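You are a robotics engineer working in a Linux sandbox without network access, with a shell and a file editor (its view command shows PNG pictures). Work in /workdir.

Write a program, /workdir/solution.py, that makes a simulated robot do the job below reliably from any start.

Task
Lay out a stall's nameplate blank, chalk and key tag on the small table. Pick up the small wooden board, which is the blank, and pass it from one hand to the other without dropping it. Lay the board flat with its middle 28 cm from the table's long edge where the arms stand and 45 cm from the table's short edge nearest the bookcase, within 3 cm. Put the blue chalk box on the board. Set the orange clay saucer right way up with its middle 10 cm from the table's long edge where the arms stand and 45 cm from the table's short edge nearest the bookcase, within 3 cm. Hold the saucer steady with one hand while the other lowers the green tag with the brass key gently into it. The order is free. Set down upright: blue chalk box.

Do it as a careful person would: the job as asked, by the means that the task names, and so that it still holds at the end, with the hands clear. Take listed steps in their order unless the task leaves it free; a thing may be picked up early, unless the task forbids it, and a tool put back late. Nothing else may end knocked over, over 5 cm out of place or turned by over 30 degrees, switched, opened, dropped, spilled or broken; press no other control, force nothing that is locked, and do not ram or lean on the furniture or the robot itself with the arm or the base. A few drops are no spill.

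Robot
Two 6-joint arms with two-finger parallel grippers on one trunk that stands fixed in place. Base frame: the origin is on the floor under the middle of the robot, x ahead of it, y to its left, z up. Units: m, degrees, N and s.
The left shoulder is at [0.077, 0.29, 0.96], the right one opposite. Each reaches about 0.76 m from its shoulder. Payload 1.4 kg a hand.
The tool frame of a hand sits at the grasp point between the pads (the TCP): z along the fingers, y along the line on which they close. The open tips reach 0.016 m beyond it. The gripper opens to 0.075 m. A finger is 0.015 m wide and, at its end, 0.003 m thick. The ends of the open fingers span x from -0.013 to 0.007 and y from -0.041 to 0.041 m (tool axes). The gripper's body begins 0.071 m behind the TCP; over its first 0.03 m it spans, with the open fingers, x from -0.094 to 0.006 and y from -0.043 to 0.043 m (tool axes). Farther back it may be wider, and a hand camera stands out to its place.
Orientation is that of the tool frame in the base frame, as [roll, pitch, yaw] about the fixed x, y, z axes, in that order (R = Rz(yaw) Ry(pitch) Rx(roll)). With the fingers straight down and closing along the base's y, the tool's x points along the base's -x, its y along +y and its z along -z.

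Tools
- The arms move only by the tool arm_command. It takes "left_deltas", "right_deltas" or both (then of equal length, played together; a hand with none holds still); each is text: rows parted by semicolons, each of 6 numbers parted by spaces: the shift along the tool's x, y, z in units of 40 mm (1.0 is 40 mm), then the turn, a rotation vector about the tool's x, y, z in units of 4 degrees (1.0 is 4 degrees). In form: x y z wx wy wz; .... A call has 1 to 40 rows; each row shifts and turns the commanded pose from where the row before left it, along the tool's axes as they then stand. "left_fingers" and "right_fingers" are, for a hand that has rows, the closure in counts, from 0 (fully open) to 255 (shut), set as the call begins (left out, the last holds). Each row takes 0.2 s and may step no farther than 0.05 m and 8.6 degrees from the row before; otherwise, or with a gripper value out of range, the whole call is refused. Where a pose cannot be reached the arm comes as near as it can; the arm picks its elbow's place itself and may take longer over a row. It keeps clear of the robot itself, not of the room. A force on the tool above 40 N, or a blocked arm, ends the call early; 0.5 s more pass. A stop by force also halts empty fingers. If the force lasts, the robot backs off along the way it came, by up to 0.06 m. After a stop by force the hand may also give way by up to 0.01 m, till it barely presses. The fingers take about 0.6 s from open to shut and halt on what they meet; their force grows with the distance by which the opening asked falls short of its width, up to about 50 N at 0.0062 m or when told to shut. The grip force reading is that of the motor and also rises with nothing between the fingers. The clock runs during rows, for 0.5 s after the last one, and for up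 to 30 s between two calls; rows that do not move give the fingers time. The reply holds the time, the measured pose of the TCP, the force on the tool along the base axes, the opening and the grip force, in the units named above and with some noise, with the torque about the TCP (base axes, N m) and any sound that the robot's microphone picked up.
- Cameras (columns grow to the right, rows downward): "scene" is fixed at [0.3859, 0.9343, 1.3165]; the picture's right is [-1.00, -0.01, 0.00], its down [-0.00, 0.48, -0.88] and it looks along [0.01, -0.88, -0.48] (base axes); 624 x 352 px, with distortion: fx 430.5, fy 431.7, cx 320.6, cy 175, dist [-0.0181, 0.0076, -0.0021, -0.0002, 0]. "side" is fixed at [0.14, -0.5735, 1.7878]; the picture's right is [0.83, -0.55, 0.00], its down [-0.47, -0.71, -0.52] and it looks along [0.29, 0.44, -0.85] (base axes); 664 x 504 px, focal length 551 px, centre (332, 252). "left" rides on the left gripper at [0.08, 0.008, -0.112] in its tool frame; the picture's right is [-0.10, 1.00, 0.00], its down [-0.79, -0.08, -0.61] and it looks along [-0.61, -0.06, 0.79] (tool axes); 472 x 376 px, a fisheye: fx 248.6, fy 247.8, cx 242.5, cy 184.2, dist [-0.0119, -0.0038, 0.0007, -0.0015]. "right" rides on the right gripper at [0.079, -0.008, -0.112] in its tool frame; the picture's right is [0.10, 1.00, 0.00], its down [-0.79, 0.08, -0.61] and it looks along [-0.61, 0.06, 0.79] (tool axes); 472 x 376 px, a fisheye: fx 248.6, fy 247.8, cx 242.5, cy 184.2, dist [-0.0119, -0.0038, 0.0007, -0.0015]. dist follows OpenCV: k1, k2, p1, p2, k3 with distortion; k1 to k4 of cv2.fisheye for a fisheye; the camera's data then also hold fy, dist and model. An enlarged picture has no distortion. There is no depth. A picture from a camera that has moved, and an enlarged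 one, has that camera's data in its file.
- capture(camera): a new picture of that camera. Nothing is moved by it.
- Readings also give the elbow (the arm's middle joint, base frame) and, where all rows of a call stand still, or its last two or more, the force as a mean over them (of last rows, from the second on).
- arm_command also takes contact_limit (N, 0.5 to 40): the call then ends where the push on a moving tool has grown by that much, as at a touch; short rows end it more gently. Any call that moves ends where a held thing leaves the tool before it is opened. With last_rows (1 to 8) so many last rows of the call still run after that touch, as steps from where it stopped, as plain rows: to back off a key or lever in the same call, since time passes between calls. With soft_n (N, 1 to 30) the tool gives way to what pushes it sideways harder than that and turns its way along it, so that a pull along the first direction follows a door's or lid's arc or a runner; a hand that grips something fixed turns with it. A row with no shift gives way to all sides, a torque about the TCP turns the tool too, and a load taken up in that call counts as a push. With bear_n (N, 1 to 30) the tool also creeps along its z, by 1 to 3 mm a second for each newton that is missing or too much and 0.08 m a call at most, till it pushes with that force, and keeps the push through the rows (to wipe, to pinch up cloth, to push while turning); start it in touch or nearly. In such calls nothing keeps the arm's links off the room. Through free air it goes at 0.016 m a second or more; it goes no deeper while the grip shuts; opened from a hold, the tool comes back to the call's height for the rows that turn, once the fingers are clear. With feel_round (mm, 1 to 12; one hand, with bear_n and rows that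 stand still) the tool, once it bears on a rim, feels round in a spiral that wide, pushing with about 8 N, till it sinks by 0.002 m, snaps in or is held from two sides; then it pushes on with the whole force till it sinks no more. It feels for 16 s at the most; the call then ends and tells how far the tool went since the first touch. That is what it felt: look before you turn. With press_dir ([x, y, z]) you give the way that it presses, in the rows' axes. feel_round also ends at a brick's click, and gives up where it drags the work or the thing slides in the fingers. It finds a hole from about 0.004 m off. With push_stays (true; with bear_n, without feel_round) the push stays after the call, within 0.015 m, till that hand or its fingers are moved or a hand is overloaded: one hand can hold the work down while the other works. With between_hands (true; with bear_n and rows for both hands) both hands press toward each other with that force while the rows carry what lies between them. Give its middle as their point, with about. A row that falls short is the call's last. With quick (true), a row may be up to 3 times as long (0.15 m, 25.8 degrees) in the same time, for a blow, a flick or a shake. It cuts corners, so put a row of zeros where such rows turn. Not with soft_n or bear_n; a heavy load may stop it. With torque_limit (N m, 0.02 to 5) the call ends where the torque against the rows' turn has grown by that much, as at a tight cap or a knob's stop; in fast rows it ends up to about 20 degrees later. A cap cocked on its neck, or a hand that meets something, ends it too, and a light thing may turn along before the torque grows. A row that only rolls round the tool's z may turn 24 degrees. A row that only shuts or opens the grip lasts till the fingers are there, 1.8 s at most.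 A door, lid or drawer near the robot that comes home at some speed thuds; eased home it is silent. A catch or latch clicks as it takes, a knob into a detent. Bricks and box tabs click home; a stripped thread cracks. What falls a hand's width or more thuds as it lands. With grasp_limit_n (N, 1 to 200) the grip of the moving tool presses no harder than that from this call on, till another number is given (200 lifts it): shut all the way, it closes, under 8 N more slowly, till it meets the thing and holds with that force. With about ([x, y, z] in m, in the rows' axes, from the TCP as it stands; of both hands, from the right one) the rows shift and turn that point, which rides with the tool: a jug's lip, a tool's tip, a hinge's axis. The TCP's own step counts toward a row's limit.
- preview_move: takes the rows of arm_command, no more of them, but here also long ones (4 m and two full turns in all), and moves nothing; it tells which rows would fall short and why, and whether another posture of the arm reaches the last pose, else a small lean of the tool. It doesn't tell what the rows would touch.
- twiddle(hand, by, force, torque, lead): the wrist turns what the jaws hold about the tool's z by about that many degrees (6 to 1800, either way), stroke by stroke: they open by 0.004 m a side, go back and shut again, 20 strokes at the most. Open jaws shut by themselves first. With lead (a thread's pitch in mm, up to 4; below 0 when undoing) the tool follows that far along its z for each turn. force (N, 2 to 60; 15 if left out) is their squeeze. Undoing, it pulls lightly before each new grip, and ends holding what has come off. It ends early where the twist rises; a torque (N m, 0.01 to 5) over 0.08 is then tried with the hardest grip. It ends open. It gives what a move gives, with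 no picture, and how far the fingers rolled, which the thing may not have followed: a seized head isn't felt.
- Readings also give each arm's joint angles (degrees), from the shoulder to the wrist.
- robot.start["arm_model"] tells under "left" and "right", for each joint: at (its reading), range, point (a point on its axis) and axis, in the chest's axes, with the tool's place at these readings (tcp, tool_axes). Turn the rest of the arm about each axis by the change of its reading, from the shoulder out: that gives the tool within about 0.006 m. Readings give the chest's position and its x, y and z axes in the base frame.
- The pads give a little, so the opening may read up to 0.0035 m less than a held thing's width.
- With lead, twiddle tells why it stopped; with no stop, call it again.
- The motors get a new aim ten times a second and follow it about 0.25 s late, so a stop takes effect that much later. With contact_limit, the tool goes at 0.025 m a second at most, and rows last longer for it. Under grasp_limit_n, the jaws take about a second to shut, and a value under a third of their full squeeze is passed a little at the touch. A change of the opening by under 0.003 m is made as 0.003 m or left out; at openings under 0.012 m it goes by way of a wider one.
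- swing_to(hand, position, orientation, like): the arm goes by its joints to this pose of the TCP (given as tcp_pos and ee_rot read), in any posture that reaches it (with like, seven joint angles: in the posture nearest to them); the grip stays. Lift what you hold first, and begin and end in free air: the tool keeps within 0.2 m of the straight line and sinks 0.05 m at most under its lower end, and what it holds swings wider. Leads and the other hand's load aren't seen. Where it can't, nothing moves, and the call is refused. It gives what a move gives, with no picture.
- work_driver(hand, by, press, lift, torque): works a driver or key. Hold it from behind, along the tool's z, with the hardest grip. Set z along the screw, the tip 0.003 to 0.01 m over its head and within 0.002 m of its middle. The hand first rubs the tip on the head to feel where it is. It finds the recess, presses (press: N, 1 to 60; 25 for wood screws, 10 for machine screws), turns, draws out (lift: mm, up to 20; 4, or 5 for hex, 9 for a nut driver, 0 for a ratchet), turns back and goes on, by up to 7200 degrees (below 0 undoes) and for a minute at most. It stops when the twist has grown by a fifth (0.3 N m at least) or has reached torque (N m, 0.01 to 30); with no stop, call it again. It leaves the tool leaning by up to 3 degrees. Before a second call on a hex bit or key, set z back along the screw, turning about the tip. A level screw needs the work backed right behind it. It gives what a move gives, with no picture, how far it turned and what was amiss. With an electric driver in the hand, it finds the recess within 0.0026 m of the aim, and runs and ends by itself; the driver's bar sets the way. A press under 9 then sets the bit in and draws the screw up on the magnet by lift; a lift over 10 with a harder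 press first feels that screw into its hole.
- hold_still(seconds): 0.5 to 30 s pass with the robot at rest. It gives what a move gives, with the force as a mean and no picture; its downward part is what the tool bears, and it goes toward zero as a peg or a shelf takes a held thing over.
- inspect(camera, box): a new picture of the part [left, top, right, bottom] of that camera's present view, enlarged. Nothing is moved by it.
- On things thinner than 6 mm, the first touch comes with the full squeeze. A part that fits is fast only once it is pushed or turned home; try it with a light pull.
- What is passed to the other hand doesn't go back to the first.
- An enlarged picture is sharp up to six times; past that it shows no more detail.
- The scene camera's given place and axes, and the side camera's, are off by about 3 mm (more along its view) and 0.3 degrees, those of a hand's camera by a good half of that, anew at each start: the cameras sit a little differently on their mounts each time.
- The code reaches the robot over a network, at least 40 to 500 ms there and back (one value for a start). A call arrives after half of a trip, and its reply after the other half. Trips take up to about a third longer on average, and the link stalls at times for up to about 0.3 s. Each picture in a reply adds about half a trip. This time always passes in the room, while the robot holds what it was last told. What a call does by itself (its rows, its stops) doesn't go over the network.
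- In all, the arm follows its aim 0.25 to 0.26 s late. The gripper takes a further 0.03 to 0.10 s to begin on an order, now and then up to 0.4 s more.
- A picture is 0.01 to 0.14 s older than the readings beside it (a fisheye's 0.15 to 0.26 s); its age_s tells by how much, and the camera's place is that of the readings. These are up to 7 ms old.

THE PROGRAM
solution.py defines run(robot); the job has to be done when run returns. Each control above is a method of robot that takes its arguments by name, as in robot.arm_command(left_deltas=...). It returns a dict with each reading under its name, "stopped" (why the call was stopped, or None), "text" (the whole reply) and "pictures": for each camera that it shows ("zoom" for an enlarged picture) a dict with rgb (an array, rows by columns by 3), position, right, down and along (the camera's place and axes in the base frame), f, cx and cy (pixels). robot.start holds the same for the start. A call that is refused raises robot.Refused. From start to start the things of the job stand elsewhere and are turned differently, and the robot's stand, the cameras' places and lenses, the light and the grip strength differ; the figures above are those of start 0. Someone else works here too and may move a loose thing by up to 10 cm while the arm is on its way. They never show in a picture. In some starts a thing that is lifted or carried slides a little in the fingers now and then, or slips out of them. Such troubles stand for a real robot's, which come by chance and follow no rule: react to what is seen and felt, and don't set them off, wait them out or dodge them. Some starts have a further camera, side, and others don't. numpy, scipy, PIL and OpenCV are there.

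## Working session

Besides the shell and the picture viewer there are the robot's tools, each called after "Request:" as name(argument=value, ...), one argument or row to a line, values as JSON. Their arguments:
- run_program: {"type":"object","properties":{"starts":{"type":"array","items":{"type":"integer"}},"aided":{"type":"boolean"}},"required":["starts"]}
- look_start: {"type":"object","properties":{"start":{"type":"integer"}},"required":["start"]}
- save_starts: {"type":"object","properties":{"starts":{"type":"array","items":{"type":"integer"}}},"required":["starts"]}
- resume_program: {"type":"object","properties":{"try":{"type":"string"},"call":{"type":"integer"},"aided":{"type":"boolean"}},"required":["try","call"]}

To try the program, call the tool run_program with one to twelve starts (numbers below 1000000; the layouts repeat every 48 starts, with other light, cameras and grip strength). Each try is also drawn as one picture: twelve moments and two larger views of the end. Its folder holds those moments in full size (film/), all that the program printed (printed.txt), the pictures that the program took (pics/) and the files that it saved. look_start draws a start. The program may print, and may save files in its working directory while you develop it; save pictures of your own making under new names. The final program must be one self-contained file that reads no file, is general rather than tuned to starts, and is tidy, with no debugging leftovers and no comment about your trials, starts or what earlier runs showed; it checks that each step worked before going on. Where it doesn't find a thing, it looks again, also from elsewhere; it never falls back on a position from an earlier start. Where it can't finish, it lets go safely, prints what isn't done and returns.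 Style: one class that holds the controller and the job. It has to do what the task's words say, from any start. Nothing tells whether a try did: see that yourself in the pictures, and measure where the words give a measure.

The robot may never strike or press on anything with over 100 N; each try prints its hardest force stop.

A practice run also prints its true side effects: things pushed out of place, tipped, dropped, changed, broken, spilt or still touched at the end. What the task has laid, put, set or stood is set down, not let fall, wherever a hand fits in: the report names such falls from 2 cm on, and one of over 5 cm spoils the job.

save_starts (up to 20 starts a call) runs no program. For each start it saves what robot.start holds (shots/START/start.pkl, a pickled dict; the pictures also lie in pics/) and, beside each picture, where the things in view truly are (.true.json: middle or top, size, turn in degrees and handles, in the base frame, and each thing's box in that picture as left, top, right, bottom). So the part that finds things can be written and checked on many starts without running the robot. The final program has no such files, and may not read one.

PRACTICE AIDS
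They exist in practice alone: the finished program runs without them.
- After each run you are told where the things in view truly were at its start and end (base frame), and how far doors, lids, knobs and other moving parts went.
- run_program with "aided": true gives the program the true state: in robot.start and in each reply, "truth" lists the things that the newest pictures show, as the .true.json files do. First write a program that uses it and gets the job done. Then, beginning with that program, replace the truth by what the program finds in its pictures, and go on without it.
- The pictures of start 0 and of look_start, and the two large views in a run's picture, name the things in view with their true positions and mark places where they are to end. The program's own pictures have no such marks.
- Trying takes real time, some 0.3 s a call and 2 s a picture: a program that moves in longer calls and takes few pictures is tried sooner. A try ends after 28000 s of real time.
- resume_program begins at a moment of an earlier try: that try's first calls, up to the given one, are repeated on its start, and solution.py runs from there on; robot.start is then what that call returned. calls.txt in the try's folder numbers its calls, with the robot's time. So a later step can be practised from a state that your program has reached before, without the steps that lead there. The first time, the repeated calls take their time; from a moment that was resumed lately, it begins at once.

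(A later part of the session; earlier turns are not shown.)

View /workdir/dev/m.png

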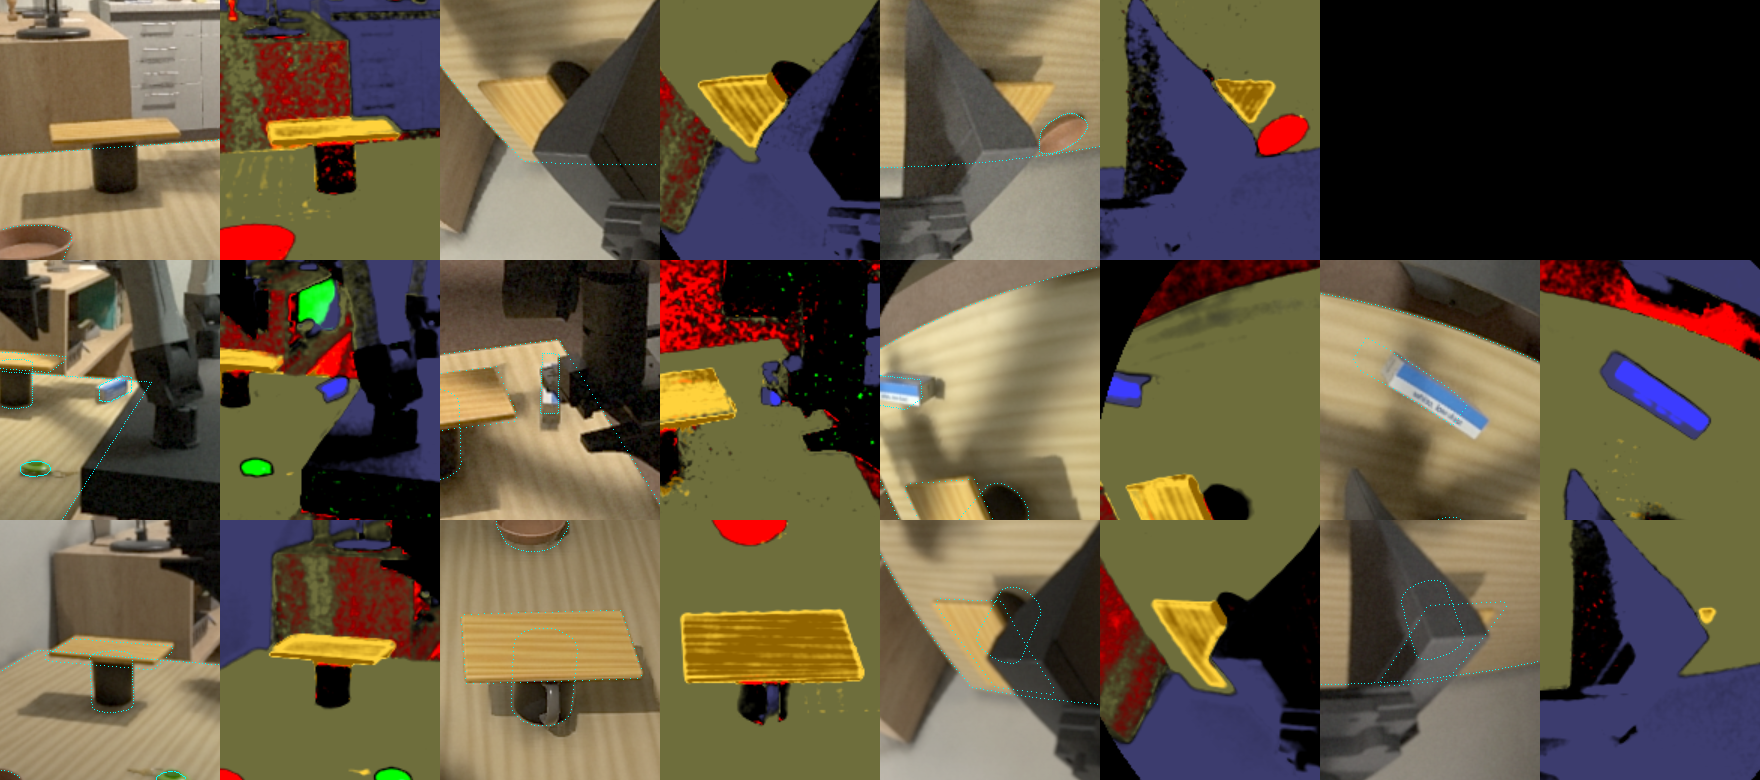

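```bash
cd /workdir; wc -l src/*.py dev/*.py; cat build.sh; cat src/a_geom.py
```

```text
  163 src/a_geom.py
  181 src/b_optics.py
   39 src/c_grips.py
  398 src/d_sense.py
  221 src/e_move.py
  290 src/f_job.py
   45 dev/cam.py
   28 dev/col.py
   38 dev/collect.py
   16 dev/colplot.py
    7 dev/data.py
   87 dev/debug.py
   11 dev/ed.py
   17 dev/fitw.py
   28 dev/handerr.py
   24 dev/handerr2.py
   18 dev/kin.py
   13 dev/lib.py
   41 dev/mock.py
   16 dev/mock0.py
   16 dev/mont.py
    8 dev/ovs.py
   29 dev/replay0.py
   19 dev/track.py
   16 dev/vistest.py
   15 dev/vshow.py
 1784 total
#!/bin/bash
cd /workdir; cat src/*.py > solution.py
for f in "$@"; do cat dev/$f.py >> solution.py; done
python3 -m py_compile solution.py
"""Lay out a nameplate blank, a chalk box, a saucer and a key tag with two arms."""
import functools
import itertools

import cv2
import numpy as np
from scipy import linalg, ndimage
from scipy.spatial.transform import Rotation

DEG = np.pi / 180
HANDS = ("left", "right")
OTHER = {"left": "right", "right": "left"}

# The arms: link sizes (m) and joint ranges (yaw, shoulder, elbow, wrist pitch, wrist yaw, roll).
ARM_BASE = {"left": np.array([0.06, 0.3, 0.96]), "right": np.array([0.06, -0.3, 0.96])}
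SHOULDER, UPPER_ARM, FOREARM, WRIST = 0.02, 0.264, np.hypot(0.245, 0.06), 0.074
FOREARM_KINK = np.arctan2(0.06, 0.245)
WRIST_IN_TOOL = np.array([-0.044, 0.0, -0.1663])
TOOL_AT_ZERO = np.array([[0.0, 0, 1], [0, 1, 0], [-1, 0, 0]])
JOINT_LOW = np.array([-120, -60, 17, -88, -88, -118]) * DEG
JOINT_HIGH = np.array([120, 118, 170, 88, 88, 118]) * DEG
OPEN = 0.075

# The furniture and the things: sizes (m).
TABLE_Z = 0.74
TABLE = np.array([0.62, 0.90, 0.0])
BOARD = np.array([0.205, 0.122, 0.011])
CHALK = np.array([0.112, 0.026, 0.036])
TAG = np.array([0.051, 0.042, 0.014])
SAUCER_RIM, SAUCER_FOOT, SAUCER_HEIGHT, SAUCER_FLOOR = 0.061, 0.049, 0.028, 0.005
MUG_RADIUS, MUG_HEIGHT = 0.039, 0.095


def turn(axis, angle):
    """Homogeneous rotation(s) about the coordinate axis 0, 1 or 2."""
    angle = np.asarray(angle, float)
    pose = np.tile(np.eye(4), angle.shape + (1, 1))
    i, j = (axis + 1) % 3, (axis + 2) % 3
    pose[..., i, i] = pose[..., j, j] = np.cos(angle)
    pose[..., j, i], pose[..., i, j] = np.sin(angle), -np.sin(angle)
    return pose


def shift(x=0.0, y=0.0, z=0.0):
    """Homogeneous translation(s)."""
    offset = np.stack(np.broadcast_arrays(x, y, z), -1)
    pose = np.tile(np.eye(4), offset.shape[:-1] + (1, 1))
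    pose[..., :3, 3] = offset
    return pose


def frame(axes, origin=(0, 0, 0)):
    pose = np.eye(4)
    pose[:3, :3], pose[:3, 3] = axes, origin
    return pose


def inverse(pose):
    return np.linalg.inv(pose)


def apply(pose, points):
    """Carry points (n, 3) by one or many poses."""
    return points @ np.swapaxes(pose[..., :3, :3], -1, -2) + pose[..., None, :3, 3]


def nudged(pose, step):
    """The pose shifted by step[:3] and turned about its own origin by step[3:], in base axes."""
    return frame(cv2.Rodrigues(np.asarray(step[3:], float))[0] @ pose[:3, :3], pose[:3, 3] + step[:3])


def between(start, end):
    """The step that nudges start into end."""
    spin = Rotation.from_matrix(end[:3, :3] @ start[:3, :3].T).as_rotvec()
    return np.r_[end[:3, 3] - start[:3, 3], spin]


def heading(pose):
    return np.arctan2(pose[..., 1, 0], pose[..., 0, 0])


def norm(vectors):
    return np.sqrt(np.sum(np.square(vectors), axis=-1))


def grid(*values):
    """All combinations of the values, as one flat array for each argument."""
    return [part.ravel() for part in np.meshgrid(*values, indexing="ij")]


def arm_frames(hand, joints):
    """Frames of the upper arm, the forearm, the wrist link and the tool."""
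    yaw, shoulder, elbow, pitch, swing, roll = np.moveaxis(joints, -1, 0)
    upper = shift(*ARM_BASE[hand]) @ turn(2, yaw) @ shift(x=SHOULDER) @ turn(1, shoulder)
    fore = upper @ shift(z=UPPER_ARM) @ turn(1, elbow - FOREARM_KINK)
    wrist = fore @ shift(z=FOREARM) @ turn(1, pitch + FOREARM_KINK - np.pi / 2)
    tool = wrist @ shift(x=WRIST) @ turn(2, swing) @ turn(0, roll) @ (frame(TOOL_AT_ZERO) @ shift(*-WRIST_IN_TOOL))
    return upper, fore, wrist, tool


def arm_joints(hand, tool):
    """Joint angles for tool pose(s); beyond reach the elbow angle falls below its range."""
    centre = tool[..., :3, 3] + tool[..., :3, :3] @ WRIST_IN_TOOL - ARM_BASE[hand]
    yaw = np.arctan2(centre[..., 1], centre[..., 0])
    axes = (turn(2, -yaw) @ tool)[..., :3, :3] @ TOOL_AT_ZERO.T
    slope = np.arctan2(-axes[..., 2, 0], axes[..., 0, 0])
    out = norm(centre[..., :2]) - SHOULDER - WRIST * np.cos(slope)
    up = centre[..., 2] + WRIST * np.sin(slope)
    cosine = (out ** 2 + up ** 2 - UPPER_ARM ** 2 - FOREARM ** 2) / (2 * UPPER_ARM * FOREARM)
    bend = np.arccos(np.clip(cosine, -1, 1)) - np.maximum(cosine - 1, 0)
    shoulder = np.arctan2(out, up) - np.arctan2(FOREARM * np.sin(bend), UPPER_ARM + FOREARM * np.cos(bend))
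    elbow = bend + FOREARM_KINK
    return np.stack([yaw, shoulder, elbow, slope - shoulder - elbow + np.pi / 2,
                     np.arcsin(np.clip(axes[..., 1, 0], -1, 1)), np.arctan2(-axes[..., 1, 2], axes[..., 1, 1])], -1)


def joint_slack(joints):
    """Degrees left to the nearest joint limit."""
    return np.minimum(joints - JOINT_LOW, JOINT_HIGH - joints).min(-1) / DEG


def hand_balls(opening):
    """The gripper and its camera as balls (x, y, z, radius) in the tool frame; the fingers come first."""
    finger = [(0.002, 0.012, 0.003), (-0.009, 0.012, 0.003), (0.002, 0.001, 0.004), (-0.018, 0.001, 0.004),
              (0.001, -0.014, 0.005), (-0.015, -0.014, 0.005), (-0.032, -0.015, 0.005), (-0.001, -0.033, 0.008),
              (-0.024, -0.033, 0.008), (-0.046, -0.035, 0.008), (-0.005, -0.058, 0.013), (-0.03, -0.058, 0.013),
              (-0.057, -0.058, 0.013), (-0.083, -0.064, 0.013)]
    balls = [(x, side * (opening / 2 + r - 0.001), z, r) for x, z, r in finger for side in (-1, 1)]
    balls += [(x, y, -0.084, 0.018) for x in (-0.009, -0.044, -0.079) for y in (-0.026, 0, 0.026)]
    balls += [(-0.044, 0, -0.11, 0.032), (-0.044, 0, -0.14, 0.032), (0.015, 0, -0.12, 0.01),
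              (0.04, 0, -0.12, 0.01), (0.063, 0, -0.12, 0.012), (0.088, 0, -0.119, 0.025)]
    return np.array(balls)


def link_balls():
    """Balls of the upper arm, the forearm and the wrist link, each in its own frame."""
    upper = [(0, 0, z, 0.042) for z in np.linspace(0.07, UPPER_ARM, 5)]
    fore = [(-0.058 * (1 - z / FOREARM), 0, z, 0.038) for z in np.linspace(0.01, FOREARM, 6)]
    wrist = [(0.04, 0, 0, 0.033), (WRIST, 0, 0, 0.036), (0.065, 0, 0.06, 0.044)]
    return np.array(upper), np.array(fore), np.array(wrist)


def carry_balls(pose, balls):
    centres = apply(pose, balls[:, :3])
    return np.concatenate([centres, np.broadcast_to(balls[:, 3:], centres.shape[:-1] + (1,))], -1)


def ball_gap(some, others):
    """The least distance between two sets of balls."""
    a, b = some[..., :3], others[..., :3]
    squared = (a * a).sum(-1)[..., None] + (b * b).sum(-1)[..., None, :] - 2 * a @ np.swapaxes(b, -1, -2)
    return (np.sqrt(np.maximum(squared, 0)) - some[..., 3:] - others[..., None, :, 3]).min((-1, -2))


def solid_distance(points, solid):
    """Signed distance from points to a box (three half sizes) or an upright cylinder (radius, half height)."""
    pose, half = solid
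    local = (points - pose[:3, 3]) @ pose[:3, :3]
    if len(half) == 2:
        local = np.stack([norm(local[..., :2]), local[..., 2]], -1)
    over = np.abs(local) - half
    return norm(np.maximum(over, 0)) + np.minimum(over.max(-1), 0)
```

```bash
cd /workdir; cat src/b_optics.py src/c_grips.py
```

```text
def camera_pose(picture):
    """The camera frame (right, down, along) that a picture comes with."""
    u, _, vt = np.linalg.svd(np.array([picture["right"], picture["down"], picture["along"]], float).T)
    return frame(u @ vt, picture["position"])


def pixels(picture, points):
    """Array coordinates (column, row) of points given in the camera's frame."""
    x, y, z = np.moveaxis(points, -1, 0)
    k = picture.get("dist")
    if picture.get("model") == "fisheye":
        radius = np.hypot(x, y) + 1e-12
        angle = np.arctan2(radius, z)
        t = np.minimum(angle, 1.3) ** 2
        scale = angle * (1 + t * (k[0] + t * (k[1] + t * (k[2] + t * k[3])))) / radius
        a, b = x * scale, y * scale
    else:
        a, b = x / np.maximum(z, 1e-4), y / np.maximum(z, 1e-4)
        if k is not None:
            t = np.minimum(a * a + b * b, 1.5)
            scale = 1 + t * (k[0] + t * (k[1] + t * k[4])) + np.clip(2 * (k[2] * b + k[3] * a), -0.1, 0.1)
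            a, b = a * scale + k[3] * t, b * scale + k[2] * t
    return np.stack([picture["f"] * a + picture["cx"], picture.get("fy", picture["f"]) * b + picture["cy"]], -1) - 0.5


def sample(image, places, outside=np.nan):
    return ndimage.map_coordinates(image, [places[..., 1], places[..., 0]], order=1, cval=outside)


def ramp(value, zero, one):
    return np.clip((value - zero) / (one - zero), 0, 1)


def tints(rgb):
    """Log red over green, log green over blue and log brightness: the first two hardly change in shadow."""
    level = np.log(cv2.GaussianBlur(rgb.astype(np.float32), (0, 0), 0.8) + 4)
    return np.dstack([level[..., 0] - level[..., 1], level[..., 1] - level[..., 2], level.max(-1)])


def colour_maps(picture, wood):
    """How well each pixel matches each thing (0 to 1), judged against the tint of the table's wood."""
    red, yellow, light = np.moveaxis(tints(picture["rgb"]) - wood.astype(np.float32), -1, 0)
    hue = red - 0.33 * yellow
    if picture.get("model") == "fisheye":
        rows, columns = np.indices(light.shape)
        light[np.hypot(columns - picture["cx"], rows - picture["cy"]) > picture["f"]] = np.nan
    lit, dim, shade = ramp(light, -1.7, -1.3), ramp(light, -2.3, -1.9), np.maximum(-light, 0)
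    return {
        "table": lit * ramp(np.abs(hue), 0.11, 0.04) * ramp(yellow, -0.24, -0.1) * ramp(yellow, 0.45, 0.3),
        "board": dim * ramp(yellow - 0.15 * shade, 0.08, 0.2) * ramp(hue, 0.17, 0.11) * ramp(hue, -0.25, -0.12),
        "saucer": dim * ramp(hue - 0.02 * shade, 0.05, 0.14) * ramp(red, 0.03, 0.11),
        "tag": ramp(hue + 0.03 * shade, -0.13, -0.33) * ramp(yellow, -0.25, -0.1),
        "chalk": ramp(light, -1.9, -1.5) * ramp(red + yellow, -0.14, -0.42) * ramp(red, -0.03, -0.09),
        "blue": dim * ramp(red + yellow, -0.62, -0.85) * ramp(yellow, -0.42, -0.56),
        "mug": ramp(light, -0.7, -1.3),
    }


@functools.cache
def body_points(kind):
    """Points whose convex hull is the thing, about its middle (the table: about the middle of its top)."""
    def ring(a, b, z, power=1.0):
        t = np.arange(32) * np.pi / 16
        c, s = np.cos(t), np.sin(t)
        return np.c_[a * np.sign(c) * np.abs(c) ** power, b * np.sign(s) * np.abs(s) ** power, np.full(32, z)]

    if kind == "saucer":
        return np.vstack([ring(SAUCER_RIM, SAUCER_RIM, 0.0125), ring(SAUCER_FOOT, SAUCER_FOOT, -SAUCER_HEIGHT / 2)])
    if kind == "mug":
        return np.vstack([ring(MUG_RADIUS, MUG_RADIUS, z) for z in (-MUG_HEIGHT / 2, MUG_HEIGHT / 2)])
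    if kind == "tag":
        a, b, c = TAG / 2
        return np.vstack([ring(a * s, b * s, c * z, 0.75) for s, z in ((0.75, -1), (1, -0.3), (1, 0.3), (0.75, 1))])
    corners = np.array(list(itertools.product((-0.5, 0.5), repeat=3)))
    return corners * {"table": TABLE, "board": BOARD - 0.001, "chalk": CHALK}[kind]


def outline(kind, eye, count):
    """Points on a thing's silhouette seen from eye (both in its own frame), and points just ahead along it."""
    points = body_points(kind)
    along = np.clip(eye, points.min(0), points.max(0)) - eye - 1e-4 * eye
    along = np.array([0, 0, -1.0]) if kind == "table" else along / norm(along)
    right = np.cross(np.eye(3)[np.argmin(np.abs(along))], along)
    rays = points - eye
    flat = np.c_[rays @ right, rays @ np.cross(along, right)] / np.maximum(rays @ along, 1e-3)[:, None]
    corners = points[cv2.convexHull(flat.astype(np.float32) * 1000, returnPoints=False).ravel()]
    loop = np.linspace(corners, np.roll(corners, -1, 0), 2 + 60 // len(corners), axis=1).reshape(-1, 3)
    rays = (loop - eye) / norm(loop - eye)[:, None]
    length = np.r_[0, np.cumsum(norm(np.diff(rays, axis=0)) + 1e-12)]
    at = (np.arange(count) + 0.5) / count * length[-1]
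    return [np.stack([np.interp(s, length, column) for column in loop.T], -1) for s in (at, at + 1e-4)]


def hidden(points, eye, balls, solids):
    """Which points lie behind one of the balls or solids, seen from eye."""
    reach = norm(points - eye)[:, None]
    rays = (points - eye) / reach
    bounds = np.vstack([balls] + [np.r_[pose[:3, 3], norm(half) + 0.004] for pose, half in solids])
    ahead = rays @ (bounds[:, :3] - eye).T
    along = np.clip(ahead, 0, reach)
    crossed = norm(bounds[:, :3] - eye) ** 2 - along * (2 * ahead - along) < bounds[:, 3] ** 2
    covered = crossed[:, :len(balls)].any(1)
    for solid, near in zip(solids, crossed[:, len(balls):].T):
        near = near & ~covered
        if near.any():
            back = np.minimum(0.012 * 1.09 ** np.arange(50), reach[near])
            covered[near] = (solid_distance(points[near, None] - back[..., None] * rays[near, None], solid) < 0.004).any(1)
    return covered


def find_edges(view, kind, places, normals, reach):
    """Offset (pixels, outward) and strength of the edge at which a thing's colour ends, along each normal."""
    window = 3 if reach < 10 else 5
    offsets = np.arange(-reach - window, reach + window + 1.0)
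    lines = places[:, None] + offsets[:, None] * normals[:, None]
    spans = np.lib.stride_tricks.sliding_window_view(sample(view["maps"][kind], lines), 2 * window + 1, 1)
    inside = spans[..., :window].mean(-1)
    fall = np.nan_to_num(inside - spans[..., -window:].mean(-1) * (0.7 if kind == "table" and reach < 10 else 1))
    offsets, score = offsets[window:-window], np.maximum(fall, 0)
    peak = score
    if reach < 10:
        colour = np.stack([sample(layer, lines) for layer in view["soft"]], -1)
        peak = np.nan_to_num(norm(colour[:, window + 1:1 - window] - colour[:, window - 1:-window - 1]))
        score, fall = score * peak, ndimage.maximum_filter1d(fall, 5, axis=1) * ramp(peak, 3, 10)
    best = np.argmax(score * (1 - 0.3 * (offsets / reach) ** 2), 1)
    each = np.arange(len(best))
    weight = np.maximum(peak - 0.6 * peak[each, best, None], 1e-9) * (np.abs(offsets - offsets[best, None]) < window)
    return (weight * offsets).sum(1) / weight.sum(1), np.where(np.abs(offsets[best]) < reach, fall[each, best], 0)


def fit_outlines(sightings, spread, reaches):
    """Fit parameters so that silhouettes fall on the edges in the pictures.

    Each sighting is (view, kind, place, covered): place(x) gives the thing's pose in the camera's frame, and
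    covered(points in that frame) tells which are out of sight. spread is the prior covariance of x about zero,
    reaches the search widths in pixels. Each silhouette may also swell a little, as blur makes it. Returns x,
    its covariance and, for each sighting, the shares of its outline that are in sight and that lie on an edge.
    """
    size = len(spread)
    prior = linalg.block_diag(np.linalg.inv(spread), np.eye(len(sightings)) / 0.6 ** 2)
    x = np.zeros(len(prior))
    for reach in reaches:
        slopes, gaps, weights, counts = [], [], [], []
        for (view, kind, place, covered), own in zip(sightings, np.eye(len(sightings))):
            pose = place(x)
            points, ahead = outline(kind, inverse(pose)[:3, 3], 240 if kind == "table" else 80)
            at = pixels(view, apply(pose, points))
            tangent = pixels(view, apply(pose, ahead)) - at
            normal = np.c_[tangent[:, 1], -tangent[:, 0]] / (norm(tangent)[:, None] + 1e-12)
            seen = ~np.isnan(sample(view["maps"][kind], at))
            seen[seen] = ~covered(apply(pose, points[seen]))
            gap, strength = find_edges(view, kind, at, normal, reach)
            moved = pixels(view, apply(np.array([place(x + step) for step in 1e-5 * np.eye(size, len(x))]), points))
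            slopes.append(np.c_[(((moved - at) * normal).sum(-1) / 1e-5).T, np.tile(own, (len(at), 1))])
            gaps.append(gap - own @ x[size:])
            weights.append(ramp(strength, 0.2, 0.55) * seen)
            counts.append(seen)
        slope, gap, weight = np.vstack(slopes), np.concatenate(gaps), np.concatenate(weights)
        noise, step = 2.0 + 0.25 * reach, np.zeros(len(x))
        for width in np.geomspace(reach, max(1.2, reach / 6), 6):
            trust = weight / (1 + ((gap - slope @ step) / width) ** 2) ** 2 / noise ** 2
            information = prior + slope.T @ (trust[:, None] * slope)
            step = np.linalg.solve(information, slope.T @ (trust * gap) - prior @ x)
        x = x + step
    good = (weight > 0.3) & (np.abs(gap - slope @ step) < 3)
    parts = np.split(good, np.cumsum([len(seen) for seen in counts])[:-1])
    shares = np.array([(seen.mean(), part.mean()) for seen, part in zip(counts, parts)])
    return x[:size], np.linalg.inv(information)[:size, :size], shares


def wood_tint(picture, area):
    """The commonest wood-like tint among the given points of the base frame."""
    at = pixels(picture, apply(inverse(camera_pose(picture)), area))
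    found = np.stack([sample(layer, at) for layer in np.moveaxis(tints(picture["rgb"]), -1, 0)], -1)
    found = found[(found[:, 2] > 3.7) & (found[:, 1] > 0.18)]
    if len(found) < 20:
        return np.array([0.18, 0.42, 4.75])
    near = norm((found[::3, None, :2] - found[:, :2]) / [0.04, 0.08]) < 1
    return np.median(found[near[np.argmax(near.sum(1) * ramp(found[::3, 1], 0.15, 0.35))]], 0)


def thing_balls(kind):
    """A carried thing as balls in its own frame; the tag's ring and key hang down from its front."""
    if kind == "board":
        return np.stack(grid(np.linspace(-0.096, 0.096, 9), np.linspace(-0.055, 0.055, 5), [0], [0.007]), -1)
    if kind == "chalk":
        return np.stack(grid(np.linspace(-0.043, 0.043, 5), [0], [0], [0.018]), -1)
    if kind == "saucer":
        return np.c_[body_points(kind)[::2] * [0.93, 0.93, 0.7], np.full(32, 0.005)]
    return np.array([(0, 0, 0, 0.022), (0.028, 0, -0.02, 0.014), (0.028, 0, -0.048, 0.014)])


def pinch(side, tilt):
    """Tool poses pointing down with the middle of the fingertips at the origin, leaning about the closing line."""
    return shift(z=0.01 * np.abs(np.sin(tilt))) @ turn(2, side) @ turn(1, np.pi + tilt) @ shift(0.003, 0, -0.016)


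def grips(kind):
    """Ways to hold a thing: tool poses in its frame, and a cost for each."""
    if kind == "board":
        spots = [(0, s) for s in (-0.04, 0, 0.04)] + [(1, s) for s in (-0.08, -0.04, 0, 0.04, 0.08)]
        spot, end, skew, roll = grid(range(len(spots)), [0, np.pi], np.arange(-45, 46, 15) * DEG, [-1, 1])
        edge, along = np.array(spots)[spot].T
        half = BOARD[edge.astype(int)] / 2
        poses = (turn(2, end + edge * np.pi / 2) @ shift(0.013 - half, along) @ turn(2, skew)
                 @ frame(TOOL_AT_ZERO) @ turn(2, roll * np.pi / 2))
        middle = inverse(poses)[:, :3, 3]
        keep = np.abs(middle[:, 0]) < 0.06
        return poses[keep], ((middle[:, 0] / 0.06) ** 2 + 4 * middle[:, 2] + 0.6 * skew ** 2)[keep]
    if kind == "saucer":
        side, tilt = grid([-np.pi / 2, np.pi / 2], np.arange(-40, 41, 10) * DEG)
        return shift(0.0515, 0, -0.003) @ turn(1, 25 * DEG) @ pinch(side, tilt), 1.5 * tilt ** 2
    tilts = np.arange(-48, 49, 8) * DEG
    if kind == "chalk":
        side, tilt, along = grid([0, np.pi], tilts, [-0.03, -0.015, 0, 0.015, 0.03])
        return shift(along, 0, -0.004) @ pinch(side, tilt), 1.2 * tilt ** 2 + (along / 0.025) ** 2
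    side, tilt, skew = grid([0, np.pi], tilts, np.arange(-50, 51, 25) * DEG)
    return shift(z=-0.0065) @ pinch(side + skew, tilt), 2 * tilt ** 2 + 2.5 * np.abs(skew)
```

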